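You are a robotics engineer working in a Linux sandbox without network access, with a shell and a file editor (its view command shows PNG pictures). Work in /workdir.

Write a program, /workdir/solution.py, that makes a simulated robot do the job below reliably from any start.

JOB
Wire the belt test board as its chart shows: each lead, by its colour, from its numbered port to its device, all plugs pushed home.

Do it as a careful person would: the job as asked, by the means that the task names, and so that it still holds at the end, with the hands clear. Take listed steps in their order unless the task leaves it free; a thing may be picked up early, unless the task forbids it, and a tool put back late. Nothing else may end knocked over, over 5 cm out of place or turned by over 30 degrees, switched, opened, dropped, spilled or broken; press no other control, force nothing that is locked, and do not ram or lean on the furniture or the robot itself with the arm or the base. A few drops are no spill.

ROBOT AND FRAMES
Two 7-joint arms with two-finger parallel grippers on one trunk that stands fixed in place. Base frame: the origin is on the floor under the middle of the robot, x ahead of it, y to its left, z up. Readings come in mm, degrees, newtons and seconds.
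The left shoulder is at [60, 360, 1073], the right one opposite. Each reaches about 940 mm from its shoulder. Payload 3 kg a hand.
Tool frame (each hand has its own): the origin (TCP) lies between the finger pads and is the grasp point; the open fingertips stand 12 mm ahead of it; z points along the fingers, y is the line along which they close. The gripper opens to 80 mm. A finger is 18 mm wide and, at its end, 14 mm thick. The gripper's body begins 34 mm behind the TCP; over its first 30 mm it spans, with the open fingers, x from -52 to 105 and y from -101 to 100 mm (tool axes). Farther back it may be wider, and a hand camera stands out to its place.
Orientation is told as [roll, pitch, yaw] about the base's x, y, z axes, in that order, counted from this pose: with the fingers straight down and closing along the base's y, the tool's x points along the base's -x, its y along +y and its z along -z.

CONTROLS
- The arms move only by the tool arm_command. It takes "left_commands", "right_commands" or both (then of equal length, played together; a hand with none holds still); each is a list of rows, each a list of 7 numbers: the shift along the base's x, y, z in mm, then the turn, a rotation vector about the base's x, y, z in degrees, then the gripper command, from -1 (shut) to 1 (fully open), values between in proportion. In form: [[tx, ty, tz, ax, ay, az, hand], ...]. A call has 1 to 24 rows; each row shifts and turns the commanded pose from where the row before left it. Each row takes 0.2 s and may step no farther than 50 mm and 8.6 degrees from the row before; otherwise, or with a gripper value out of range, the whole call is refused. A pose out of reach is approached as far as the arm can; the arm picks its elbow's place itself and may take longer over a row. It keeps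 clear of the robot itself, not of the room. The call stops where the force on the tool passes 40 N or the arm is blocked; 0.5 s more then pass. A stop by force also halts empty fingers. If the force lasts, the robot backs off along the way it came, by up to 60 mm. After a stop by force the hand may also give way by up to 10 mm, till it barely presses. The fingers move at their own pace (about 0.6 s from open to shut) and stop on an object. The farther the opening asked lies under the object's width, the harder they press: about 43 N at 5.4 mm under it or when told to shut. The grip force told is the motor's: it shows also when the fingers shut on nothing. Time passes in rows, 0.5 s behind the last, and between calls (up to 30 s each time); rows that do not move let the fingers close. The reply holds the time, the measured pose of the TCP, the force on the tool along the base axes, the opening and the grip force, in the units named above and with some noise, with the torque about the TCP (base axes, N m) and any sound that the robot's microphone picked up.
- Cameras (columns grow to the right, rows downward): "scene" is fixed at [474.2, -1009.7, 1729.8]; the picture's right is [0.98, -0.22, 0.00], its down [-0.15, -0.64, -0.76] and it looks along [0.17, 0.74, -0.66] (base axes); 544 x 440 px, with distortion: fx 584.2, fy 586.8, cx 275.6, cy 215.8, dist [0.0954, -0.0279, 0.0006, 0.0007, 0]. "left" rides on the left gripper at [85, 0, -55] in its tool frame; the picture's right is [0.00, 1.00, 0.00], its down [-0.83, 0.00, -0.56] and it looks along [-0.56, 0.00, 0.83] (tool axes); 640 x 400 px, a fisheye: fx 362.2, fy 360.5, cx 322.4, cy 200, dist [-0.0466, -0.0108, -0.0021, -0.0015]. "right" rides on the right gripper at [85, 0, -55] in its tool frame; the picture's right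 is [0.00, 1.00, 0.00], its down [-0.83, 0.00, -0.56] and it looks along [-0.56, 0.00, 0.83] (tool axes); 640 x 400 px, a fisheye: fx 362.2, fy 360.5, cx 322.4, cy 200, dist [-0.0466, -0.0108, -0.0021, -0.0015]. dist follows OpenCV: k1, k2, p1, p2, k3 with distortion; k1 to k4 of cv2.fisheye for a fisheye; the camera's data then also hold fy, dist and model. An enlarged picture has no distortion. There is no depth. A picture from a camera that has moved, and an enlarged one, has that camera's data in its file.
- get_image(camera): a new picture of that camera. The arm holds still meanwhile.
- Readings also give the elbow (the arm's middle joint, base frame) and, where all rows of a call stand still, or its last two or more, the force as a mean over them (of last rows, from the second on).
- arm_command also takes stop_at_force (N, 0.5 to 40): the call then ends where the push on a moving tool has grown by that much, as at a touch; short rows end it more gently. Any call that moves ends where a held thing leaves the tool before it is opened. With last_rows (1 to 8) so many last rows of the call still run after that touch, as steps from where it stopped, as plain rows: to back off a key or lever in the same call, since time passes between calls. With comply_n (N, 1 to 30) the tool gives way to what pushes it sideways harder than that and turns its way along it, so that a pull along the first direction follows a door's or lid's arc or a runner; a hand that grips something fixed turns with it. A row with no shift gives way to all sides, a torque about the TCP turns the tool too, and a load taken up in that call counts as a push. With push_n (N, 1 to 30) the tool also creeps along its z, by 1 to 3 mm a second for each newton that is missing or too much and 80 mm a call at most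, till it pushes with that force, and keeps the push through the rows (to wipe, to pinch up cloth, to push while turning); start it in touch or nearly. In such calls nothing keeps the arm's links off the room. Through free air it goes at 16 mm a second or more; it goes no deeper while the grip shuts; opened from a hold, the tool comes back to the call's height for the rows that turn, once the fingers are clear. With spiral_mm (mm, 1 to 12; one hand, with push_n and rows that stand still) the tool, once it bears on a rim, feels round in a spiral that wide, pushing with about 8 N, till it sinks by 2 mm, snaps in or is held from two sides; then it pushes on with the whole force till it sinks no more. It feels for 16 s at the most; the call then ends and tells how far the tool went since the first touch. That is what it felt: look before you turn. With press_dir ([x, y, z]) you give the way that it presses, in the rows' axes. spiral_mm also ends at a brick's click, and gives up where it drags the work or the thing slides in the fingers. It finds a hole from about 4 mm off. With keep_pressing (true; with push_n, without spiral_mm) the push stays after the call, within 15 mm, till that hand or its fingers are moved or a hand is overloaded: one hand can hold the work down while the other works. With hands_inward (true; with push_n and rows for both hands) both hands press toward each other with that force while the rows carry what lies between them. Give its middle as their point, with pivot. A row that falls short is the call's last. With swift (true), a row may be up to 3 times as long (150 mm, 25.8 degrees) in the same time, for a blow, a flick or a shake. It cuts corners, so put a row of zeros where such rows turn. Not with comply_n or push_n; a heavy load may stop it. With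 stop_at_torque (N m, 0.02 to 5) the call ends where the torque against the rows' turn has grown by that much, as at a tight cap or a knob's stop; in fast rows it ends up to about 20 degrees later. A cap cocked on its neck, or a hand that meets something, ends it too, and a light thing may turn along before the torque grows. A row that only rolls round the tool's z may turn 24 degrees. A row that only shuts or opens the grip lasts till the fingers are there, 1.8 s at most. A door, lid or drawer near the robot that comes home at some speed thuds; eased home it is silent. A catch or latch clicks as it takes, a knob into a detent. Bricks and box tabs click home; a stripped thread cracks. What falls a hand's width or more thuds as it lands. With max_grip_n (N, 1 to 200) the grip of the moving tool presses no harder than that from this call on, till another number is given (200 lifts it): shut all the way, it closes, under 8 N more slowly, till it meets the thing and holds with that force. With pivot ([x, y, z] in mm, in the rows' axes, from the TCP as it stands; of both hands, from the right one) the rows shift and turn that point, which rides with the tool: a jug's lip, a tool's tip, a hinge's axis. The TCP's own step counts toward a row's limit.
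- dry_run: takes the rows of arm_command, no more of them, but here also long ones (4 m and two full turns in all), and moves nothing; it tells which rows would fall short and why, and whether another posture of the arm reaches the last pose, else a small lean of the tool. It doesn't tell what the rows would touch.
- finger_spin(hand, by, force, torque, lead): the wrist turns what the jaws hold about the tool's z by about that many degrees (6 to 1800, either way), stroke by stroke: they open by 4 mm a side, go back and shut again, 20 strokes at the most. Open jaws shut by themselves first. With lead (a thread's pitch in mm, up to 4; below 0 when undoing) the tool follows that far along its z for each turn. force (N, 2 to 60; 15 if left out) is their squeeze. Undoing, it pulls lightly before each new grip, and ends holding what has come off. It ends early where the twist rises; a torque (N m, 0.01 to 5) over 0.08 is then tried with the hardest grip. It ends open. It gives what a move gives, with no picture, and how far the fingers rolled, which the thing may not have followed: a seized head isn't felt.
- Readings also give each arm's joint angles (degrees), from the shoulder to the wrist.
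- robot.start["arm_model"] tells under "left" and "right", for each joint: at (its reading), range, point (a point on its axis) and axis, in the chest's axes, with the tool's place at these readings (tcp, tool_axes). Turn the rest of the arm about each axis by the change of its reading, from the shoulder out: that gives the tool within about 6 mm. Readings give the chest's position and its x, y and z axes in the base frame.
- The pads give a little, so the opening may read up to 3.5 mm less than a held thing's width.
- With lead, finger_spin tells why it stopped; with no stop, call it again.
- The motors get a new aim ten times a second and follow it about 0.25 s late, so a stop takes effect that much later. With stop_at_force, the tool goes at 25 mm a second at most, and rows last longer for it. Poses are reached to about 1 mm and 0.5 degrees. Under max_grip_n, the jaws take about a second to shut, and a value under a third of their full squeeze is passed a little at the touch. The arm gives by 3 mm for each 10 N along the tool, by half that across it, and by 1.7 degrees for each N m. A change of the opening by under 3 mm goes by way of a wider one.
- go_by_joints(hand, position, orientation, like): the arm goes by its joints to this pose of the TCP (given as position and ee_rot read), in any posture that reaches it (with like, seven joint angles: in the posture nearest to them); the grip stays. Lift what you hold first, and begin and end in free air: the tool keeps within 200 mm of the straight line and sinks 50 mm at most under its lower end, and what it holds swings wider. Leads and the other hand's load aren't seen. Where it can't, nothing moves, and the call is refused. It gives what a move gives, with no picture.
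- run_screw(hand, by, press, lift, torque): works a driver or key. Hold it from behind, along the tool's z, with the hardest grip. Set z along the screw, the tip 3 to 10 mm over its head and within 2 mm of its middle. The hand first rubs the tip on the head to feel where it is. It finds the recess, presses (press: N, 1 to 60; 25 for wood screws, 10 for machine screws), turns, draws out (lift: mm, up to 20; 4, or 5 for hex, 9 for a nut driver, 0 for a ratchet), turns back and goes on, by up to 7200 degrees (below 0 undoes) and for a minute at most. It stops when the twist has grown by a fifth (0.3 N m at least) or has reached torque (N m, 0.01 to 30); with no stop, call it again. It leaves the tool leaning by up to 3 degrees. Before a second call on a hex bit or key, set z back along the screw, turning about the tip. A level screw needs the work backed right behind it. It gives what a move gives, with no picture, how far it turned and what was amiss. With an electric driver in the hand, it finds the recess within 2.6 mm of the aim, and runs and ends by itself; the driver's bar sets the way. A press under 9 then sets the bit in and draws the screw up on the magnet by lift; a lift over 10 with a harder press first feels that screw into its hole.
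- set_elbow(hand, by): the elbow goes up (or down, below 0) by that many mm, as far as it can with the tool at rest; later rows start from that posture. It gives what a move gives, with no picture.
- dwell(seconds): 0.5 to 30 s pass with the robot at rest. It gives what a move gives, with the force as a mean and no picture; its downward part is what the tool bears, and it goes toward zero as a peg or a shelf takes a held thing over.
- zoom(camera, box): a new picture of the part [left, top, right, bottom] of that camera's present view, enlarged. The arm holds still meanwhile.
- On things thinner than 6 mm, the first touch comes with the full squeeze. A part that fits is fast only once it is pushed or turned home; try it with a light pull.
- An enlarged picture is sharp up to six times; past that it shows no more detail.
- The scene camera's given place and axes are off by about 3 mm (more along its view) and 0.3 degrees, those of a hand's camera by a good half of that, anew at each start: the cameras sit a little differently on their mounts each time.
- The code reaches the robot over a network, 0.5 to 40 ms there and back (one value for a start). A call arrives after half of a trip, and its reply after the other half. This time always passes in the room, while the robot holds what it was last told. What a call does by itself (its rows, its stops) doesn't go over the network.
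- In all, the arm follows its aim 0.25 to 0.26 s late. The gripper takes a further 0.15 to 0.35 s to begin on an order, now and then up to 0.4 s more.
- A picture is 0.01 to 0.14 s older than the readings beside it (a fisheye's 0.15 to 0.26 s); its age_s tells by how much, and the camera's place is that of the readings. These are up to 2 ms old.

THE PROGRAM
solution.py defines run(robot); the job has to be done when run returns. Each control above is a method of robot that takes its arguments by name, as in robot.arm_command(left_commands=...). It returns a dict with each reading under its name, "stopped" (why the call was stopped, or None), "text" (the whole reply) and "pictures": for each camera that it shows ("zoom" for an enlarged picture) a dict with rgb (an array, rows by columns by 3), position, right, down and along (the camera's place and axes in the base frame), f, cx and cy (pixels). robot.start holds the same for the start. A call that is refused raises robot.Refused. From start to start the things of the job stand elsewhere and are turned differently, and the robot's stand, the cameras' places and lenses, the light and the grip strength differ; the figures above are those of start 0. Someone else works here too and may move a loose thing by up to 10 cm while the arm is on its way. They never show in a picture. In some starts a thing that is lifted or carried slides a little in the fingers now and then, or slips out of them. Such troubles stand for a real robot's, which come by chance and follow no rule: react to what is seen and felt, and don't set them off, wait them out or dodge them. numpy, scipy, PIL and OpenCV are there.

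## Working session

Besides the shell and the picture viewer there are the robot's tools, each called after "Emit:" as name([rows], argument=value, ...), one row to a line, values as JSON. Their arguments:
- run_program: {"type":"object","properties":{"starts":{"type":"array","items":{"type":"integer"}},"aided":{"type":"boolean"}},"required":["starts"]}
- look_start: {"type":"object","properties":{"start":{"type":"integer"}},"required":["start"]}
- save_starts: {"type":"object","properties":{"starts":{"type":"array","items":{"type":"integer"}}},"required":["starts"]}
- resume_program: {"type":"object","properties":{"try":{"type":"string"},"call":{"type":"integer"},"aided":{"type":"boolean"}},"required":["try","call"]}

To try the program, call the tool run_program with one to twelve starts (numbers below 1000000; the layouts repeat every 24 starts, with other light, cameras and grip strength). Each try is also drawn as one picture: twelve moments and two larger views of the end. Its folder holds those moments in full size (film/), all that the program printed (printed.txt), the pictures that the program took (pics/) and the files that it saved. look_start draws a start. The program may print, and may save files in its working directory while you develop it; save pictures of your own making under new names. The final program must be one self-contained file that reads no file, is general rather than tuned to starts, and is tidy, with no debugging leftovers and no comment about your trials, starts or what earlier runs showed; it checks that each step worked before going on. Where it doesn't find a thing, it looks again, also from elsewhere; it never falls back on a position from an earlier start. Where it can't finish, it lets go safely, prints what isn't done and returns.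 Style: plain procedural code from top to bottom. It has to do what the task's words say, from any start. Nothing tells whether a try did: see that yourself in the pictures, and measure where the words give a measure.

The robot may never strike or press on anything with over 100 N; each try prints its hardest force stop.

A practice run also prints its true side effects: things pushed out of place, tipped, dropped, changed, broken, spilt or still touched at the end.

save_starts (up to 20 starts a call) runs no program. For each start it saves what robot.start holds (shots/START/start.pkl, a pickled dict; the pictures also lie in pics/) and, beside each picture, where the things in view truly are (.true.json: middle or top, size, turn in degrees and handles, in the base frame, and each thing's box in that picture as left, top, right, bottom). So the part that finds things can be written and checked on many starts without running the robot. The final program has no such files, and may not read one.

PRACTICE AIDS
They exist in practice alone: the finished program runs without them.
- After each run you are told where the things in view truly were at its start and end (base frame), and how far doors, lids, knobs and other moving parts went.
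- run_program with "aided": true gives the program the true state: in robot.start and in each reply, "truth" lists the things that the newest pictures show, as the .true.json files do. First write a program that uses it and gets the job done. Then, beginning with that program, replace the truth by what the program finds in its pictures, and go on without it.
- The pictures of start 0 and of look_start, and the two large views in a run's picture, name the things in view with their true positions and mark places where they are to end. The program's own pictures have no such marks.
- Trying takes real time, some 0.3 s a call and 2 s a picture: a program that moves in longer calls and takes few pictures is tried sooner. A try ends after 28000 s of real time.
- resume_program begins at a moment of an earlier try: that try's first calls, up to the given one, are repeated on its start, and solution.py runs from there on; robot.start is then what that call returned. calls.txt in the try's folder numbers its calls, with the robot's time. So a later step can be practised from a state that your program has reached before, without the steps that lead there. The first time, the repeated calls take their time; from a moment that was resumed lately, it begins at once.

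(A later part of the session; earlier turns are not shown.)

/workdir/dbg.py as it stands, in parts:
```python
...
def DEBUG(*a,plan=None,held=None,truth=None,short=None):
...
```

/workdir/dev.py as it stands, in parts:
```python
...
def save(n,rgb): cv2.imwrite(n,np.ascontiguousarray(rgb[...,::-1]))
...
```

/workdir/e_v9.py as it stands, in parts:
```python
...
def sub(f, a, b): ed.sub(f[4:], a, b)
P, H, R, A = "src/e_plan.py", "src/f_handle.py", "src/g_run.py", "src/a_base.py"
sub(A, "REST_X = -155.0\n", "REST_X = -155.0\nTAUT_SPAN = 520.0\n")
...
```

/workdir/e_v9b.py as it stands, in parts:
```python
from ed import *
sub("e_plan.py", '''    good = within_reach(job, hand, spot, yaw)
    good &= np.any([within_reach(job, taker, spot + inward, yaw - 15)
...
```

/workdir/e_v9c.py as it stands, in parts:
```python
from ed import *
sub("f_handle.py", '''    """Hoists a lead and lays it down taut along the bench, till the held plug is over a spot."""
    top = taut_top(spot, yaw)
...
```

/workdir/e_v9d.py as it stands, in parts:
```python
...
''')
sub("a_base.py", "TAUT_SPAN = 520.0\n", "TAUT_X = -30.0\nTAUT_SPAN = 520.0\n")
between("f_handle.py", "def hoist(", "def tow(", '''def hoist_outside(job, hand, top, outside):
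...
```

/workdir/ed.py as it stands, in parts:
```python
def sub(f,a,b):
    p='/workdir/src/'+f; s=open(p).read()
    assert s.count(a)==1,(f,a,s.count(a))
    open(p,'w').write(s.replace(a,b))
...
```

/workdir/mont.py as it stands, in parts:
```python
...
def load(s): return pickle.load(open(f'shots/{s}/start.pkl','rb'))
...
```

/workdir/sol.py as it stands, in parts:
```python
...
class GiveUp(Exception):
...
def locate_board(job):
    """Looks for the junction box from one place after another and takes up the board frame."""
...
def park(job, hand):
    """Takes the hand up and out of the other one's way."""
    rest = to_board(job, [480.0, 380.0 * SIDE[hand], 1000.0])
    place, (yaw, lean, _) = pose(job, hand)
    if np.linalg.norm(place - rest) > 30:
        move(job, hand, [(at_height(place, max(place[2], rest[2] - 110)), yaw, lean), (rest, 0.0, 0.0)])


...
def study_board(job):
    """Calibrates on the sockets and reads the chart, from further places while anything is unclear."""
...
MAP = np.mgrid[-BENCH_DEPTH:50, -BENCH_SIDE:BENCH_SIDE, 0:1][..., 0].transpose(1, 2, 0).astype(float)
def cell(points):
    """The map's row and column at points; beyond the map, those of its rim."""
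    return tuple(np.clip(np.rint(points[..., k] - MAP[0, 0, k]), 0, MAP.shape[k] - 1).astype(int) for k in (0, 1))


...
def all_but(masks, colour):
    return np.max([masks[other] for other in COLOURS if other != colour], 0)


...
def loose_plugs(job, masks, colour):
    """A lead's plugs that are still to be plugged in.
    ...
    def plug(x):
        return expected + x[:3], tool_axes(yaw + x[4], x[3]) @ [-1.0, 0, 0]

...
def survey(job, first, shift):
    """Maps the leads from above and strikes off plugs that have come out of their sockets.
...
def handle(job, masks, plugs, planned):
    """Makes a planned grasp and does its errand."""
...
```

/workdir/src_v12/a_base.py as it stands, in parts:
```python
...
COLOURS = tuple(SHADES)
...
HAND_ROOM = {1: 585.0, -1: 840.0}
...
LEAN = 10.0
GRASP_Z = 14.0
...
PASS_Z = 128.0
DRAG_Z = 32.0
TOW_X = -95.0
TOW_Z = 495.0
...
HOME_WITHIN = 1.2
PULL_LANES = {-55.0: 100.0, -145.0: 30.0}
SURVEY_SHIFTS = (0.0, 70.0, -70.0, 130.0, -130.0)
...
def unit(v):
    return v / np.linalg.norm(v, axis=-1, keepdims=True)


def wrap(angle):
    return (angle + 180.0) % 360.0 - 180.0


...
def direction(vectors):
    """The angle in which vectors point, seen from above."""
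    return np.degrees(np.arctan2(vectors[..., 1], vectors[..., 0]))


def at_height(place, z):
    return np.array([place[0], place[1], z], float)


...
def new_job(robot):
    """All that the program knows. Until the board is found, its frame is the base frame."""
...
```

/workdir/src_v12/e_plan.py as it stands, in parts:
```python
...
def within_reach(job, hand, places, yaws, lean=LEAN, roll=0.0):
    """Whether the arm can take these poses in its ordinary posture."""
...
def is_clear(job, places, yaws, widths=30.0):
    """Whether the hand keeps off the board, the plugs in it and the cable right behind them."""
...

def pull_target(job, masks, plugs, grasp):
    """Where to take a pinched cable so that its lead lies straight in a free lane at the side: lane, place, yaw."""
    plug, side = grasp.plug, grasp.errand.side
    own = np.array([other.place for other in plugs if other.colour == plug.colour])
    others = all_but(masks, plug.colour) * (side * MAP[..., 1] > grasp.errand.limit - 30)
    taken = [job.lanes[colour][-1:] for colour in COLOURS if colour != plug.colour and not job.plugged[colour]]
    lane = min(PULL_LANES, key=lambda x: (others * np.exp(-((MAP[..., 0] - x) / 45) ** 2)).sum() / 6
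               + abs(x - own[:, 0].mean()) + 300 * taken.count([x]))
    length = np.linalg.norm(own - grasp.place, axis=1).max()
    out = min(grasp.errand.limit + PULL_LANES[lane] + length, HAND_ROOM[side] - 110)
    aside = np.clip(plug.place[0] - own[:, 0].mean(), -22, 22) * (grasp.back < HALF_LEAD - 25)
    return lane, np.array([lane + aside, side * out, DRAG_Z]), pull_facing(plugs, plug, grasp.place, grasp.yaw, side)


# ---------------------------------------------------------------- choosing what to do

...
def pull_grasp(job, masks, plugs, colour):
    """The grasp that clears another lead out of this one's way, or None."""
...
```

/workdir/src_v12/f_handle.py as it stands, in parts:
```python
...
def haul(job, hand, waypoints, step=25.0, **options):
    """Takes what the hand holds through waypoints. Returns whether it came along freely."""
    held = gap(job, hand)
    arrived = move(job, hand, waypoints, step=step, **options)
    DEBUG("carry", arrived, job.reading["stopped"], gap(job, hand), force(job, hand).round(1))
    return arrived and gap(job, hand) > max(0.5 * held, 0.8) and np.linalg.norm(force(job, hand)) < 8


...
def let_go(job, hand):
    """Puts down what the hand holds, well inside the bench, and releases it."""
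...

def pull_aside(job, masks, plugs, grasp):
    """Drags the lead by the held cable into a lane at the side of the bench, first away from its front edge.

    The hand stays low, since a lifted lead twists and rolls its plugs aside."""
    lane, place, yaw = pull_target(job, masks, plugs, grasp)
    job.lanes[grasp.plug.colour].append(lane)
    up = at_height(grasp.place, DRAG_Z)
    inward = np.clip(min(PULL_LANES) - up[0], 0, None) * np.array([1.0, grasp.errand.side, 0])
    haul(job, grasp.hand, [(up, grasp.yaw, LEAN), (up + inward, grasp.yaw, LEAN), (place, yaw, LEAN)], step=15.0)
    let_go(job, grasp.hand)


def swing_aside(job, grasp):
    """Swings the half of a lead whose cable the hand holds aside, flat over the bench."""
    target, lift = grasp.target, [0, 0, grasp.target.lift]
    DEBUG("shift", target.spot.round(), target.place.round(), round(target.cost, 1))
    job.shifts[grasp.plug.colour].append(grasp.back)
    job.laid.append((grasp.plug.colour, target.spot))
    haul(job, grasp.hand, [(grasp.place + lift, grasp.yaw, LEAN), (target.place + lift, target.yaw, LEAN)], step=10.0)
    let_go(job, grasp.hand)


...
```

Emit:
run_program(starts=[173,184,168,129,189,186,149,160,144,120], aided=true)

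```text
start 173: the program ran to its end; ended at 119 s after 85 calls; force stops 0; side effects: none; picture: runs/053_start173/film.png
truly, at the start (base frame, mm): yellow lead middle [660.0, 402.0, 744.0]; yellow plug middle [674.0, 259.0, 747.0], turned 19.0 degrees; yellow plug middle [723.0, 273.0, 748.0], turned -96.0 degrees; green lead middle [559.0, -317.0, 743.0]; green plug middle [579.0, -175.0, 747.0], turned -18.0 degrees; green plug middle [625.0, -190.0, 747.0], turned -18.0 degrees; orange lead middle [721.0, 319.0, 743.0]; orange plug middle [684.0, 181.0, 747.0], turned 174.0 degrees; orange plug middle [731.0, 176.0, 747.0], turned 174.0 degrees; blue lead middle [700.0, -278.0, 743.0]; blue plug middle [696.0, -135.0, 747.0], turned 172.0 degrees; blue plug middle [743.0, -142.0, 747.0], turned 171.0 degrees; purple lead middle [617.0, 120.0, 743.0]; purple plug middle [635.0, -22.0, 747.0], turned 17.0 degrees; purple plug middle [681.0, -9.0, 747.0], turned -164.0 degrees
truly, at the end (base frame, mm): yellow lead middle [660.0, 402.0, 744.0]; yellow plug middle [674.0, 259.0, 747.0], turned 19.0 degrees; yellow plug middle [723.0, 273.0, 748.0], turned -96.0 degrees; green lead middle [618.0, -517.0, 743.0]; green plug middle [580.0, -378.0, 748.0], turned 4.0 degrees; green plug middle [626.0, -375.0, 748.0], turned 5.0 degrees; orange lead middle [721.0, 319.0, 743.0]; orange plug middle [684.0, 181.0, 747.0], turned 174.0 degrees; orange plug middle [731.0, 176.0, 747.0], turned 174.0 degrees; blue lead middle [741.0, -595.0, 743.0]; blue plug middle [670.0, -457.0, 748.0], turned 7.0 degrees; blue plug middle [802.0, -455.0, 748.0], turned 173.0 degrees; purple lead middle [617.0, 120.0, 743.0]; purple plug middle [635.0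, -22.0, 747.0], turned 17.0 degrees; purple plug middle [681.0, -9.0, 747.0], turned -164.0 degrees
173 {'v': False}
[('g', -158, -429), ('g', -203, -431), ('b', -113, -512), ('b', 19, -510)]

start 184: the program crashed; ended at 101 s after 73 calls; force stops 0; side effects: wi green lead is still touched; picture: runs/053_start184/film.png
truly, at the start (base frame, mm): yellow lead middle [649.0, 294.0, 743.0]; yellow plug middle [677.0, 154.0, 747.0], turned -162.0 degrees; yellow plug middle [722.0, 171.0, 747.0], turned -160.0 degrees; green lead middle [551.0, -386.0, 742.0]; green plug middle [576.0, -245.0, 747.0], turned -20.0 degrees; green plug middle [621.0, -261.0, 747.0], turned -20.0 degrees; orange lead middle [542.0, 328.0, 741.0]; orange plug middle [597.0, 195.0, 748.0], turned -150.0 degrees; orange plug middle [635.0, 220.0, 747.0], turned -151.0 degrees; blue lead middle [740.0, -379.0, 743.0]; blue plug middle [685.0, -249.0, 747.0], turned -164.0 degrees; blue plug middle [731.0, -235.0, 747.0], turned -164.0 degrees; purple lead middle [656.0, 85.0, 743.0]; purple plug middle [693.0, -51.0, 747.0], turned 20.0 degrees; purple plug middle [738.0, -35.0, 747.0], turned -160.0 degrees
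truly, at the end (base frame, mm): yellow lead middle [649.0, 294.0, 743.0]; yellow plug middle [677.0, 154.0, 747.0], turned -162.0 degrees; yellow plug middle [722.0, 171.0, 747.0], turned -160.0 degrees; green lead middle [553.0, -392.0, 747.0]; green plug middle [577.0, -252.0, 748.0], turned -20.0 degrees; green plug middle [619.0, -265.0, 748.0], turned -13.0 degrees; orange lead middle [542.0, 328.0, 741.0]; orange plug middle [597.0, 195.0, 748.0], turned -150.0 degrees; orange plug middle [635.0, 220.0, 747.0], turned -151.0 degrees; blue lead middle [736.0, -689.0, 743.0]; blue plug middle [700.0, -550.0, 748.0], turned 13.0 degrees; blue plug middle [773.0, -547.0, 748.0], turned 179.0 degrees; purple lead middle [656.0, 85.0, 743.0]; purple plug middle [693.0, -51.0, 747.0], turned 20.0 degrees; purple plug middle [738.0, -35.0, 747.0], turned -160.0 degrees
184 {'v': False}
Traceback (most recent call last):
  File "solution.py", line 1641, in run
    def run(robot): return _run0(dbg.Spy(robot))
                           ~~~~~^^^^^^^^^^^^^^^^
  File "solution.py", line 1635, in run
    handle(job, masks, plugs, grasp)
    ~~~~~~^^^^^^^^^^^^^^^^^^^^^^^^^^
  File "solution.py", line 1513, in handle
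    pull_aside(job, masks, plugs, grasp)
    ~~~~~~~~~~^^^^^^^^^^^^^^^^^^^^^^^^^^
  File "solution.py", line 1617, in pull_aside
    haul(job, hand, [(up, grasp.yaw, LEAN)], step=15.0); sn(job, 'up')
                                                         ~~^^^^^^^^^^^
  File "solution.py", line 1589, in snap
    z = job.robot.zoom(camera='scene', box=b)['pictures']['zoom']['rgb']
        ~~~~~~~~~~~~~~^^^^^^^^^^^^^^^^^^^^^^^
  File "/workdir/dbg.py", line 10, in g
    out=f(**kw); s.n+=1
Refused: 570 is not a number from 0 to 544

start 168: the program ran to its end; ended at 119 s after 87 calls; force stops 0; side effects: none; picture: runs/053_start168/film.png
truly, at the start (base frame, mm): yellow lead middle [710.0, 349.0, 743.0]; yellow plug middle [683.0, 208.0, 747.0], turned -1.0 degrees; yellow plug middle [731.0, 207.0, 747.0], turned 178.0 degrees; green lead middle [543.0, -318.0, 741.0]; green plug middle [573.0, -178.0, 747.0], turned -23.0 degrees; green plug middle [617.0, -196.0, 747.0], turned -23.0 degrees; orange lead middle [641.0, 374.0, 743.0]; orange plug middle [586.0, 242.0, 747.0], turned -12.0 degrees; orange plug middle [632.0, 231.0, 747.0], turned 167.0 degrees; blue lead middle [641.0, -333.0, 743.0]; blue plug middle [683.0, -196.0, 747.0], turned 153.0 degrees; blue plug middle [725.0, -217.0, 747.0], turned 152.0 degrees; purple lead middle [561.0, 84.0, 743.0]; purple plug middle [605.0, -53.0, 747.0], turned -152.0 degrees; purple plug middle [647.0, -30.0, 747.0], turned -152.0 degrees
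truly, at the end (base frame, mm): yellow lead middle [710.0, 349.0, 743.0]; yellow plug middle [683.0, 208.0, 747.0], turned -1.0 degrees; yellow plug middle [731.0, 207.0, 747.0], turned 178.0 degrees; green lead middle [591.0, -592.0, 648.0]; green plug middle [637.0, -453.0, 748.0], turned -6.0 degrees; orange lead middle [641.0, 374.0, 743.0]; orange plug middle [586.0, 242.0, 747.0], turned -12.0 degrees; orange plug middle [632.0, 231.0, 747.0], turned 167.0 degrees; blue lead middle [729.0, -643.0, 743.0]; blue plug middle [668.0, -506.0, 748.0], turned 10.0 degrees; blue plug middle [739.0, -503.0, 748.0], turned -166.0 degrees; purple lead middle [561.0, 84.0, 743.0]; purple plug middle [605.0, -53.0, 747.0], turned -152.0 degrees; purple plug middle [647.0, -30.0, 747.0], turned -152.0 degrees
168 {'v': False}
[('g', -148, -457), ('b', -115, -512), ('b', -43, -509)]

start 129: the program crashed; ended at 101 s after 70 calls; force stops 0; side effects: wi green lead is still touched; picture: runs/053_start129/film.png
truly, at the start (base frame, mm): yellow lead middle [685.0, 317.0, 748.0]; yellow plug middle [674.0, 174.0, 747.0], turned 7.0 degrees; yellow plug middle [721.0, 180.0, 747.0], turned -173.0 degrees; green lead middle [559.0, -353.0, 743.0]; green plug middle [576.0, -211.0, 747.0], turned -16.0 degrees; green plug middle [622.0, -225.0, 747.0], turned -16.0 degrees; orange lead middle [692.0, 426.0, 743.0]; orange plug middle [650.0, 289.0, 747.0], turned -7.0 degrees; orange plug middle [698.0, 283.0, 747.0], turned 172.0 degrees; blue lead middle [691.0, -360.0, 743.0]; blue plug middle [690.0, -217.0, 747.0], turned 171.0 degrees; blue plug middle [737.0, -225.0, 747.0], turned 170.0 degrees; purple lead middle [658.0, 112.0, 743.0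]; purple plug middle [625.0, -4.0, 747.0], turned -33.0 degrees; purple plug middle [665.0, -30.0, 747.0], turned 146.0 degrees
truly, at the end (base frame, mm): yellow lead middle [685.0, 317.0, 748.0]; yellow plug middle [674.0, 174.0, 747.0], turned 7.0 degrees; yellow plug middle [721.0, 180.0, 747.0], turned -173.0 degrees; green lead middle [555.0, -360.0, 747.0]; green plug middle [568.0, -220.0, 748.0], turned -20.0 degrees; green plug middle [621.0, -230.0, 748.0], turned 160.0 degrees; orange lead middle [692.0, 426.0, 743.0]; orange plug middle [650.0, 289.0, 747.0], turned -7.0 degrees; orange plug middle [698.0, 283.0, 747.0], turned 172.0 degrees; blue lead middle [730.0, -639.0, 743.0]; blue plug middle [674.0, -501.0, 748.0], turned 9.0 degrees; blue plug middle [742.0, -499.0, 748.0], turned -168.0 degrees; purple lead middle [658.0, 112.0, 743.0]; purple plug middle [625.0, -4.0, 747.0], turned -33.0 degrees; purple plug middle [665.0, -30.0, 747.0], turned 146.0 degrees
129 {'v': False}
Traceback (most recent call last):
  File "solution.py", line 1641, in run
    def run(robot): return _run0(dbg.Spy(robot))
                           ~~~~~^^^^^^^^^^^^^^^^
  File "solution.py", line 1635, in run
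    handle(job, masks, plugs, grasp)
    ~~~~~~^^^^^^^^^^^^^^^^^^^^^^^^^^
  File "solution.py", line 1513, in handle
    pull_aside(job, masks, plugs, grasp)
    ~~~~~~~~~~^^^^^^^^^^^^^^^^^^^^^^^^^^
  File "solution.py", line 1617, in pull_aside
    haul(job, hand, [(up, grasp.yaw, LEAN)], step=15.0); sn(job, 'up')
                                                         ~~^^^^^^^^^^^
  File "solution.py", line 1589, in snap
    z = job.robot.zoom(camera='scene', box=b)['pictures']['zoom']['rgb']
        ~~~~~~~~~~~~~~^^^^^^^^^^^^^^^^^^^^^^^
  File "/workdir/dbg.py", line 10, in g
    out=f(**kw); s.n+=1
Refused: 577 is not a number from 0 to 544

start 189: the program ran to its end; ended at 86 s after 59 calls; force stops 0; side effects: none; picture: runs/053_start189/film.png
truly, at the start (base frame, mm): yellow lead middle [736.0, 263.0, 743.0]; yellow plug middle [685.0, 131.0, 747.0], turned -14.0 degrees; yellow plug middle [731.0, 119.0, 747.0], turned 166.0 degrees; green lead middle [703.0, -260.0, 743.0]; green plug middle [702.0, -116.0, 747.0], turned 170.0 degrees; green plug middle [749.0, -124.0, 747.0], turned -9.0 degrees; orange lead middle [584.0, 378.0, 743.0]; orange plug middle [573.0, 235.0, 747.0], turned 6.0 degrees; orange plug middle [621.0, 240.0, 747.0], turned -175.0 degrees; blue lead middle [665.0, -336.0, 744.0]; blue plug middle [677.0, -193.0, 747.0], turned -15.0 degrees; blue plug middle [724.0, -206.0, 747.0], turned -14.0 degrees; purple lead middle [643.0, 92.0, 743.0]; purple plug middle [652.0, -52.0, 747.0], turned 14.0 degrees; purple plug middle [699.0, -41.0, 747.0], turned -167.0 degrees
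truly, at the end (base frame, mm): yellow lead middle [736.0, 263.0, 743.0]; yellow plug middle [685.0, 131.0, 747.0], turned -14.0 degrees; yellow plug middle [731.0, 119.0, 747.0], turned 166.0 degrees; green lead middle [728.0, -430.0, 743.0]; green plug middle [696.0, -289.0, 748.0], turned 7.0 degrees; green plug middle [743.0, -287.0, 748.0], turned 180.0 degrees; orange lead middle [584.0, 378.0, 743.0]; orange plug middle [573.0, 235.0, 747.0], turned 6.0 degrees; orange plug middle [621.0, 240.0, 747.0], turned -175.0 degrees; blue lead middle [724.0, -641.0, 743.0]; blue plug middle [659.0, -503.0, 748.0], turned 20.0 degrees; blue plug middle [733.0, -502.0, 748.0], turned 14.0 degrees; purple lead middle [643.0, 92.0, 743.0]; purple plug middle [652.0, -52.0, 747.0], turned 14.0 degrees; purple plug middle [699.0, -41.0, 747.0], turned -167.0 degrees
189 {'v': False}
[('g', -87, -291), ('g', -41, -289), ('b', -125, -509), ('b', -50, -508)]

start 186: the program ran to its end; ended at 115 s after 86 calls; force stops 0; side effects: none; picture: runs/053_start186/film.png
truly, at the start (base frame, mm): yellow lead middle [692.0, 475.0, 743.0]; yellow plug middle [674.0, 333.0, 747.0], turned 3.0 degrees; yellow plug middle [721.0, 335.0, 747.0], turned -178.0 degrees; green lead middle [692.0, -325.0, 744.0]; green plug middle [696.0, -182.0, 747.0], turned 169.0 degrees; green plug middle [743.0, -191.0, 747.0], turned 169.0 degrees; orange lead middle [620.0, 504.0, 743.0]; orange plug middle [582.0, 366.0, 747.0], turned -5.0 degrees; orange plug middle [629.0, 361.0, 747.0], turned 174.0 degrees; blue lead middle [684.0, -221.0, 743.0]; blue plug middle [679.0, -78.0, 747.0], turned 172.0 degrees; blue plug middle [727.0, -84.0, 747.0], turned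 171.0 degrees; purple lead middle [676.0, 155.0, 743.0]; purple plug middle [575.0, 53.0, 747.0], turned -35.0 degrees; purple plug middle [614.0, 25.0, 747.0], turned 144.0 degrees
truly, at the end (base frame, mm): yellow lead middle [692.0, 475.0, 743.0]; yellow plug middle [674.0, 333.0, 747.0], turned 3.0 degrees; yellow plug middle [721.0, 335.0, 747.0], turned -178.0 degrees; green lead middle [731.0, -532.0, 743.0]; green plug middle [687.0, -388.0, 748.0], turned 5.0 degrees; green plug middle [778.0, -394.0, 748.0], turned -179.0 degrees; orange lead middle [620.0, 504.0, 743.0]; orange plug middle [582.0, 366.0, 747.0], turned -5.0 degrees; orange plug middle [629.0, 361.0, 747.0], turned 174.0 degrees; blue lead middle [659.0, -465.0, 744.0]; blue plug middle [627.0, -333.0, 748.0], turned -11.0 degrees; blue plug middle [710.0, -318.0, 748.0], turned -5.0 degrees; purple lead middle [676.0, 155.0, 743.0]; purple plug middle [575.0, 53.0, 747.0], turned -35.0 degrees; purple plug middle [614.0, 25.0, 747.0], turned 144.0 degrees
186 {'v': False}
[('g', -97, -493), ('g', -6, -499), ('b', -158, -436), ('b', -75, -420)]

start 149: the program ran to its end; ended at 121 s after 89 calls; force stops 0; side effects: none; picture: runs/053_start149/film.png
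truly, at the start (base frame, mm): yellow lead middle [660.0, 402.0, 744.0]; yellow plug middle [674.0, 259.0, 747.0], turned 19.0 degrees; yellow plug middle [723.0, 273.0, 748.0], turned -96.0 degrees; green lead middle [559.0, -317.0, 743.0]; green plug middle [579.0, -175.0, 747.0], turned -18.0 degrees; green plug middle [625.0, -190.0, 747.0], turned -18.0 degrees; orange lead middle [721.0, 319.0, 743.0]; orange plug middle [684.0, 181.0, 747.0], turned 174.0 degrees; orange plug middle [731.0, 176.0, 747.0], turned 174.0 degrees; blue lead middle [700.0, -278.0, 743.0]; blue plug middle [696.0, -135.0, 747.0], turned 172.0 degrees; blue plug middle [743.0, -142.0, 747.0], turned 171.0 degrees; purple lead middle [617.0, 120.0, 743.0]; purple plug middle [635.0, -22.0, 747.0], turned 17.0 degrees; purple plug middle [681.0, -9.0, 747.0], turned -164.0 degrees
truly, at the end (base frame, mm): yellow lead middle [660.0, 402.0, 744.0]; yellow plug middle [674.0, 259.0, 747.0], turned 19.0 degrees; yellow plug middle [723.0, 273.0, 748.0], turned -96.0 degrees; green lead middle [613.0, -515.0, 743.0]; green plug middle [588.0, -380.0, 747.0], turned 3.0 degrees; green plug middle [604.0, -371.0, 747.0], turned -175.0 degrees; orange lead middle [721.0, 319.0, 743.0]; orange plug middle [684.0, 181.0, 747.0], turned 174.0 degrees; orange plug middle [731.0, 176.0, 747.0], turned 174.0 degrees; blue lead middle [739.0, -579.0, 743.0]; blue plug middle [732.0, -434.0, 747.0], turned 1.0 degrees; blue plug middle [748.0, -444.0, 747.0], turned -175.0 degrees; purple lead middle [617.0, 120.0, 743.0]; purple plug middle [635.0, -22.0, 747.0], turned 17.0 degrees; purple plug middle [681.0, -9.0, 747.0], turned -164.0 degrees
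149 {'v': True}
[('g', -180, -425), ('g', -196, -434), ('b', -51, -490), ('b', -32, -502)]

start 160: the program crashed; ended at 101 s after 72 calls; force stops 0; side effects: wi green lead is still touched; picture: runs/053_start160/film.png
truly, at the start (base frame, mm): yellow lead middle [649.0, 294.0, 743.0]; yellow plug middle [677.0, 154.0, 747.0], turned -162.0 degrees; yellow plug middle [722.0, 171.0, 747.0], turned -160.0 degrees; green lead middle [551.0, -386.0, 742.0]; green plug middle [576.0, -245.0, 747.0], turned -20.0 degrees; green plug middle [621.0, -261.0, 747.0], turned -20.0 degrees; orange lead middle [542.0, 328.0, 741.0]; orange plug middle [597.0, 195.0, 748.0], turned -150.0 degrees; orange plug middle [635.0, 220.0, 747.0], turned -151.0 degrees; blue lead middle [740.0, -379.0, 743.0]; blue plug middle [685.0, -249.0, 747.0], turned -164.0 degrees; blue plug middle [731.0, -235.0, 747.0], turned -164.0 degrees; purple lead middle [656.0, 85.0, 743.0]; purple plug middle [693.0, -51.0, 747.0], turned 20.0 degrees; purple plug middle [738.0, -35.0, 747.0], turned -160.0 degrees
truly, at the end (base frame, mm): yellow lead middle [649.0, 294.0, 743.0]; yellow plug middle [677.0, 154.0, 747.0], turned -162.0 degrees; yellow plug middle [722.0, 171.0, 747.0], turned -160.0 degrees; green lead middle [553.0, -391.0, 743.0]; green plug middle [574.0, -252.0, 748.0], turned -20.0 degrees; green plug middle [620.0, -263.0, 748.0], turned -13.0 degrees; orange lead middle [542.0, 328.0, 741.0]; orange plug middle [597.0, 195.0, 748.0], turned -150.0 degrees; orange plug middle [635.0, 220.0, 747.0], turned -151.0 degrees; blue lead middle [739.0, -687.0, 743.0]; blue plug middle [705.0, -546.0, 748.0], turned -171.0 degrees; blue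 plug middle [757.0, -547.0, 748.0], turned -169.0 degrees; purple lead middle [656.0, 85.0, 743.0]; purple plug middle [693.0, -51.0, 747.0], turned 20.0 degrees; purple plug middle [738.0, -35.0, 747.0], turned -160.0 degrees
160 {'v': True}
Traceback (most recent call last):
  File "solution.py", line 1641, in run
    def run(robot): return _run0(dbg.Spy(robot))
                           ~~~~~^^^^^^^^^^^^^^^^
  File "solution.py", line 1635, in run
    handle(job, masks, plugs, grasp)
    ~~~~~~^^^^^^^^^^^^^^^^^^^^^^^^^^
  File "solution.py", line 1513, in handle
    pull_aside(job, masks, plugs, grasp)
    ~~~~~~~~~~^^^^^^^^^^^^^^^^^^^^^^^^^^
  File "solution.py", line 1613, in pull_aside
    haul(job, hand, way[:1], step=15.0); sn(job, 'up')
                                         ~~^^^^^^^^^^^
  File "solution.py", line 1589, in snap
    z = job.robot.zoom(camera='scene', box=b)['pictures']['zoom']['rgb']
        ~~~~~~~~~~~~~~^^^^^^^^^^^^^^^^^^^^^^^
  File "/workdir/dbg.py", line 10, in g
    out=f(**kw); s.n+=1
Refused: -28 is not a number from 0 to 440

start 144: the program ran to its end; ended at 119 s after 87 calls; force stops 0; side effects: none; picture: runs/053_start144/film.png
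truly, at the start (base frame, mm): yellow lead middle [710.0, 349.0, 743.0]; yellow plug middle [683.0, 208.0, 747.0], turned -1.0 degrees; yellow plug middle [731.0, 207.0, 747.0], turned 178.0 degrees; green lead middle [543.0, -318.0, 741.0]; green plug middle [573.0, -178.0, 747.0], turned -23.0 degrees; green plug middle [617.0, -196.0, 747.0], turned -23.0 degrees; orange lead middle [641.0, 374.0, 743.0]; orange plug middle [586.0, 242.0, 747.0], turned -12.0 degrees; orange plug middle [632.0, 231.0, 747.0], turned 167.0 degrees; blue lead middle [641.0, -333.0, 743.0]; blue plug middle [683.0, -196.0, 747.0], turned 153.0 degrees; blue plug middle [725.0, -217.0, 747.0], turned 152.0 degrees; purple lead middle [561.0, 84.0, 743.0]; purple plug middle [605.0, -53.0, 747.0], turned -152.0 degrees; purple plug middle [647.0, -30.0, 747.0], turned -152.0 degrees
truly, at the end (base frame, mm): yellow lead middle [710.0, 349.0, 743.0]; yellow plug middle [683.0, 208.0, 747.0], turned -1.0 degrees; yellow plug middle [731.0, 207.0, 747.0], turned 178.0 degrees; green lead middle [613.0, -566.0, 743.0]; green plug middle [591.0, -421.0, 748.0], turned 8.0 degrees; green plug middle [646.0, -429.0, 748.0], turned 179.0 degrees; orange lead middle [641.0, 374.0, 743.0]; orange plug middle [586.0, 242.0, 747.0], turned -12.0 degrees; orange plug middle [632.0, 231.0, 747.0], turned 167.0 degrees; blue lead middle [774.0, -682.0, 743.0]; blue plug middle [649.0, -647.0, 748.0], turned -151.0 degrees; blue plug middle [732.0, -510.0, 748.0], turned 21.0 degrees; purple lead middle [561.0, 84.0, 743.0]; purple plug middle [605.0, -53.0, 747.0], turned -152.0 degrees; purple plug middle [647.0, -30.0, 747.0], turned -152.0 degrees
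144 {'v': True}
[('g', -138, -433), ('g', -193, -425), ('b', -51, -517)]

start 120: the program ran to its end; ended at 122 s after 91 calls; force stops 0; side effects: none; picture: runs/053_start120/film.png
truly, at the start (base frame, mm): yellow lead middle [710.0, 349.0, 743.0]; yellow plug middle [683.0, 208.0, 747.0], turned -1.0 degrees; yellow plug middle [731.0, 207.0, 747.0], turned 178.0 degrees; green lead middle [543.0, -318.0, 741.0]; green plug middle [573.0, -178.0, 747.0], turned -23.0 degrees; green plug middle [617.0, -196.0, 747.0], turned -23.0 degrees; orange lead middle [641.0, 374.0, 743.0]; orange plug middle [586.0, 242.0, 747.0], turned -12.0 degrees; orange plug middle [632.0, 231.0, 747.0], turned 167.0 degrees; blue lead middle [641.0, -333.0, 743.0]; blue plug middle [683.0, -196.0, 747.0], turned 153.0 degrees; blue plug middle [725.0, -217.0, 747.0], turned 152.0 degrees; purple lead middle [561.0, 84.0, 743.0]; purple plug middle [605.0, -53.0, 747.0], turned -152.0 degrees; purple plug middle [647.0, -30.0, 747.0], turned -152.0 degrees
truly, at the end (base frame, mm): yellow lead middle [710.0, 349.0, 743.0]; yellow plug middle [683.0, 208.0, 747.0], turned -1.0 degrees; yellow plug middle [731.0, 207.0, 747.0], turned 178.0 degrees; green lead middle [613.0, -562.0, 743.0]; green plug middle [603.0, -415.0, 748.0], turned 175.0 degrees; green plug middle [641.0, -428.0, 748.0], turned -180.0 degrees; orange lead middle [641.0, 374.0, 743.0]; orange plug middle [586.0, 242.0, 747.0], turned -12.0 degrees; orange plug middle [632.0, 231.0, 747.0], turned 167.0 degrees; blue lead middle [784.0, -680.0, 743.0]; blue plug middle [650.0, -644.0, 748.0], turned -142.0 degrees; blue plug middle [741.0, -512.0, 748.0], turned -166.0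 degrees; purple lead middle [561.0, 84.0, 743.0]; purple plug middle [605.0, -53.0, 747.0], turned -152.0 degrees; purple plug middle [647.0, -30.0, 747.0], turned -152.0 degrees
120 {'v': True}
[('g', -182, -418), ('g', -143, -432), ('b', -39, -520)]
```

```bash
cd /workdir; cp final_v12.py solution.py; python3 -c "
from PIL import Image
ims=[Image.open(f'runs/053_start{s}/watch.png') for s in (168,173,144,149)]
out=Image.new('RGB',(1500,290*len(ims)))
for i,m in enumerate(ims): out.paste(m,(0,i*290))
out.save('vw.png')"
```

```text
(no output)
```

View /workdir/vw.png

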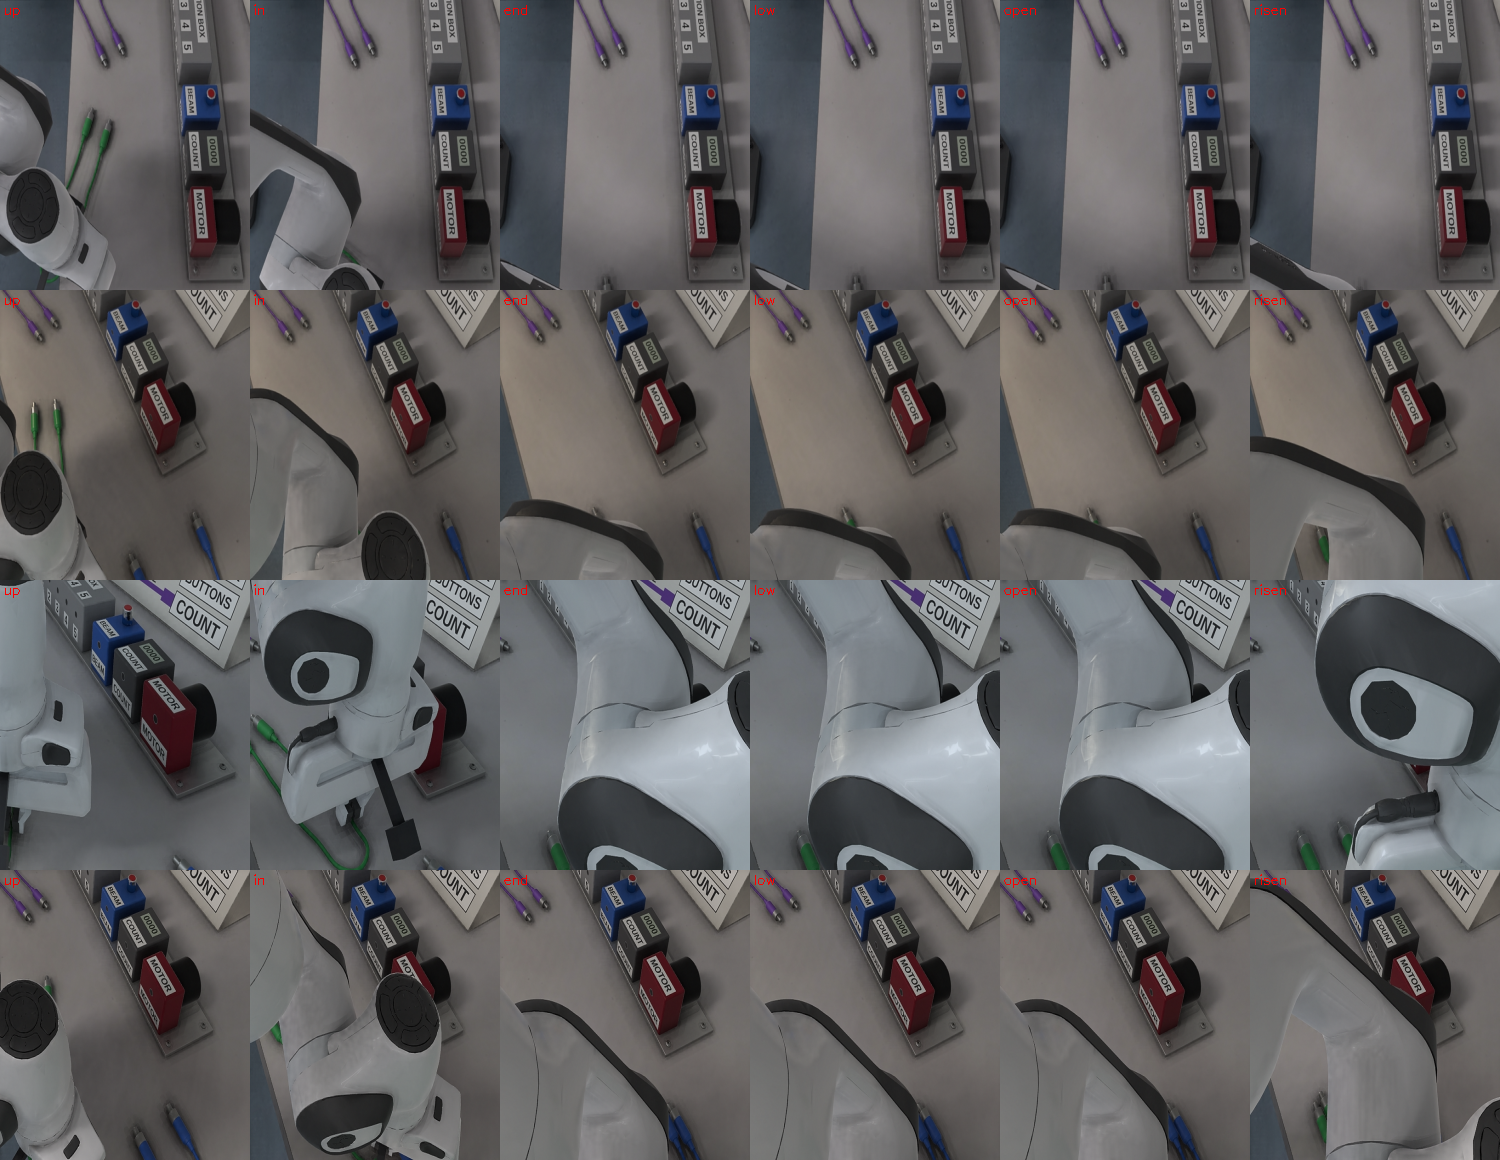

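```bash
cd /workdir; cat > e13.py <<'EOF'
from ed import *
s=open('src/e_plan.py').read()
a=s[s.index('def pull_target'):s.index('# ---------------------------------------------------------------- choosing what to do')]
sub('e_plan.py',a,'''def pull_lane(job, masks, plugs, grasp):
    """The lane at the side of the bench that is freest for the lead whose cable is pinched."""
    own = grasp.plug.colour
    now = np.mean([plug.place[0] for plug in plugs if plug.colour == own])
    others = all_but(masks, own) * (grasp.errand.side * MAP[..., 1] > grasp.errand.limit - 30)
    taken = [job.lanes[colour][-1:] for colour in COLOURS if colour != own and not job.plugged[colour]]
    return min(PULL_LANES, key=lambda x: (others * np.exp(-((MAP[..., 0] - x) / 45) ** 2)).sum() / 6
               + abs(x - now) + 300 * taken.count([x]))


def pull_way(masks, plugs, grasp, lane):
    """The waypoints that drag a lead by its pinched cable into a lane and along it.

    Plugs roll away when their lead is lifted or swung sideways. So the hand turns to let them trail straight
    behind it, and it rises only to pass over another lead."""
    side, own = grasp.errand.side, grasp.plug.colour
    entry = grasp.errand.limit + PULL_LANES[lane]
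    out = min(entry + grasp.back, HAND_ROOM[side] - 110)
    corner = [lane, side * np.clip(side * grasp.place[1] + 10, entry, out), GRASP_Z]
    places = np.vstack([np.linspace(grasp.place, corner, 6, endpoint=False),
                        np.linspace(corner, [lane, side * out, GRASP_Z], 12)])
    tail = at_height(np.mean([plug.place for plug in plugs if plug.colour == own], 0), GRASP_Z)
    first, yaws = direction(tail - grasp.place), []
    for place in places:
        tail = place + grasp.back * unit(tail - place)
        yaws.append(grasp.yaw + wrap(direction(tail - place) - first))
    crossing = ndimage.distance_transform_edt(all_but(masks, own) < 0.5)[cell(places)] < 24
    heights = np.where(ndimage.binary_dilation(crossing, iterations=2), CROSS_Z, DRAG_Z)
    return [(at_height(place, height), yaw, LEAN) for place, height, yaw in zip(places, heights, yaws)]


''')
s=open('src/f_handle.py').read()
a=s[s.index('def pull_aside'):s.index('def swing_aside')]
sub('f_handle.py',a,'''def pull_aside(job, masks, plugs, grasp):
    """Drags the lead by the held cable into a lane at the side of the bench."""
    lane = pull_lane(job, masks, plugs, grasp)
    job.lanes[grasp.plug.colour].append(lane)
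    haul(job, grasp.hand, pull_way(masks, plugs, grasp, lane), step=10.0)
    let_go(job, grasp.hand)


''')
sub('a_base.py','DRAG_Z = 32.0\n','DRAG_Z = 18.0\nCROSS_Z = 32.0\n')
sub('a_base.py','{-55.0: 100.0, -145.0: 30.0}','{-50.0: 100.0, -140.0: 30.0}')
EOF
PYTHONPATH=. python3 e13.py; ./build.sh; cat > t_way.py <<'EOF'
import sys,glob,re,numpy as np, sol as S, dbg
from multiprocessing import Pool
S.DEBUG=lambda *a,**k:None
def one(a):
    run,n=a
    job,masks=dbg.load('runs/%s/plan%02d.pkl'%(run,n))
    plugs=[p for k in S.COLOURS for p in S.loose_plugs(job,masks,k)]
    g=S.pull_grasp(job,masks,plugs,'purple')
    if not g: return '%s %d none'%a
    lane=S.pull_lane(job,masks,plugs,g); w=S.pull_way(masks,plugs,g,lane)
    P=np.array([x[0] for x in w]); Y=np.array([x[1] for x in w])
    return '%s %d %s b%d lane %d %s %s yaw %d..%d..%d H %s clear %s reach %s'%(run,n,g.plug.colour,g.back,lane,P[0,:2].round(),P[-1,:2].round(),Y[0],Y[6],Y[-1],''.join('^' if z>20 else '_' for z in P[:,2]),''.join('.X'[int(not c)] for c in S.is_clear(job,P,Y,4.)),''.join('.X'[int(not c)] for c in S.within_reach(job,g.hand,P,Y)))
if __name__=='__main__':
    with Pool(2) as p:
        for o in p.imap(one,[(r,n) for r in '052_start168 052_start173 052_start178 052_start184 052_start186 052_start188 052_start189 034_start103 039_start123 034_start119'.split() for n in (1,2)]): print(o)
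EOF
time python3 t_way.py; cat > ex/pull2.py <<'EOF'
def run(robot):
    job = new_job(robot)
    park(job, "right"); locate_board(job); study_board(job)
    for k in range(3):
        masks = survey(job, "right", 0.0)
        plugs = [plug for colour in COLOURS for plug in loose_plugs(job, masks, colour)]
        print([(p.colour[0], *p.place[:2].round().astype(int).tolist()) for p in plugs if p.colour in ('green', 'blue')])
        grasp = k < 2 and (pull_grasp(job, masks, plugs, 'purple') or pull_grasp(job, masks, plugs, 'orange')) or None
        DEBUG("plan", plan=(job, masks, plugs, grasp))
        if not grasp: break
        handle(job, masks, plugs, grasp)
EOF
./exp.sh ex/pull2.py
```

```text
052_start168 1 blue b225 lane -50 [-191. -416.] [ -50. -715.] yaw -21..15..9 H __________________ clear .................. reach ..................
052_start168 2 green b235 lane -140 [-237. -373.] [-140. -655.] yaw 60..84..78 H ________^^^^^^^___ clear .................. reach ..................
052_start173 1 blue b245 lane -50 [-106. -420.] [ -50. -730.] yaw -9..4..2 H __________________ clear .................. reach ..................
052_start173 2 green b235 lane -140 [-249. -461.] [-140. -655.] yaw -1..25..19 H __________________ clear .................. reach ..................
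052_start178 1 green b235 lane -140 [-125. -441.] [-140. -655.] yaw 10..6..0 H __________________ clear .................. reach ..................
052_start178 2 blue b225 lane -50 [ -16. -454.] [ -50. -715.] yaw 14..4..2 H __________________ clear .................. reach ..................
052_start184 1 blue b245 lane -50 [ -35. -422.] [ -50. -730.] yaw 8..3..0 H __________________ clear .................. reach ..................
052_start184 2 green b235 lane -140 [-248. -428.] [-140. -655.] yaw 22..48..41 H __________________ clear .................. reach ..................
052_start186 1 green b235 lane -50 [-118. -518.] [ -50. -725.] yaw -29..-13..-15 H __________________ clear .................. reach ..................
052_start186 2 blue b185 lane -140 [ -69. -470.] [-140. -605.] yaw 93..72..79 H _^^^^^^___________ clear .................. reach ..................
052_start188 1 green b235 lane -140 [-221. -437.] [-140. -655.] yaw 4..23..15 H __________________ clear .................. reach ..................
052_start188 2 blue b235 lane -50 [-106. -496.] [ -50. -725.] yaw 42..53..35 H __________________ clear .................. reach ..................
052_start189 1 blue b235 lane -50 [-152. -425.] [ -50. -725.] yaw -18..6..1 H __________________ clear .................. reach ..................
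052_start189 2 green b185 lane -140 [ -28. -467.] [-140. -605.] yaw 91..57..67 H _____^^^^^^^^^____ clear .................. reach ..................
034_start103 1 blue b235 lane -50 [-156. -457.] [ -50. -725.] yaw -10..16..12 H ^^^^^_____________ clear .................. reach ..................
034_start103 2 blue b235 lane -50 [-149. -377.] [ -50. -725.] yaw -112..-84..-84 H ^^^^^^____________ clear .................. reach ..................
039_start123 1 blue b225 lane -50 [-219. -382.] [ -50. -715.] yaw -40..6..2 H ^^^^^^^___________ clear .................. reach ..................
039_start123 2 green b235 lane -140 [-144. -492.] [-140. -655.] yaw 21..22..16 H __________________ clear .................. reach ..................
034_start119 1 blue b235 lane -50 [-150. -454.] [ -50. -725.] yaw -18..5..0 H __________________ clear .................. reach ..................
034_start119 2 green b235 lane -140 [-243. -474.] [-140. -655.] yaw -2..21..16 H __________________ clear .................. reach ..................
real	0m12.331s
user	0m21.858s
sys	0m1.820s
```

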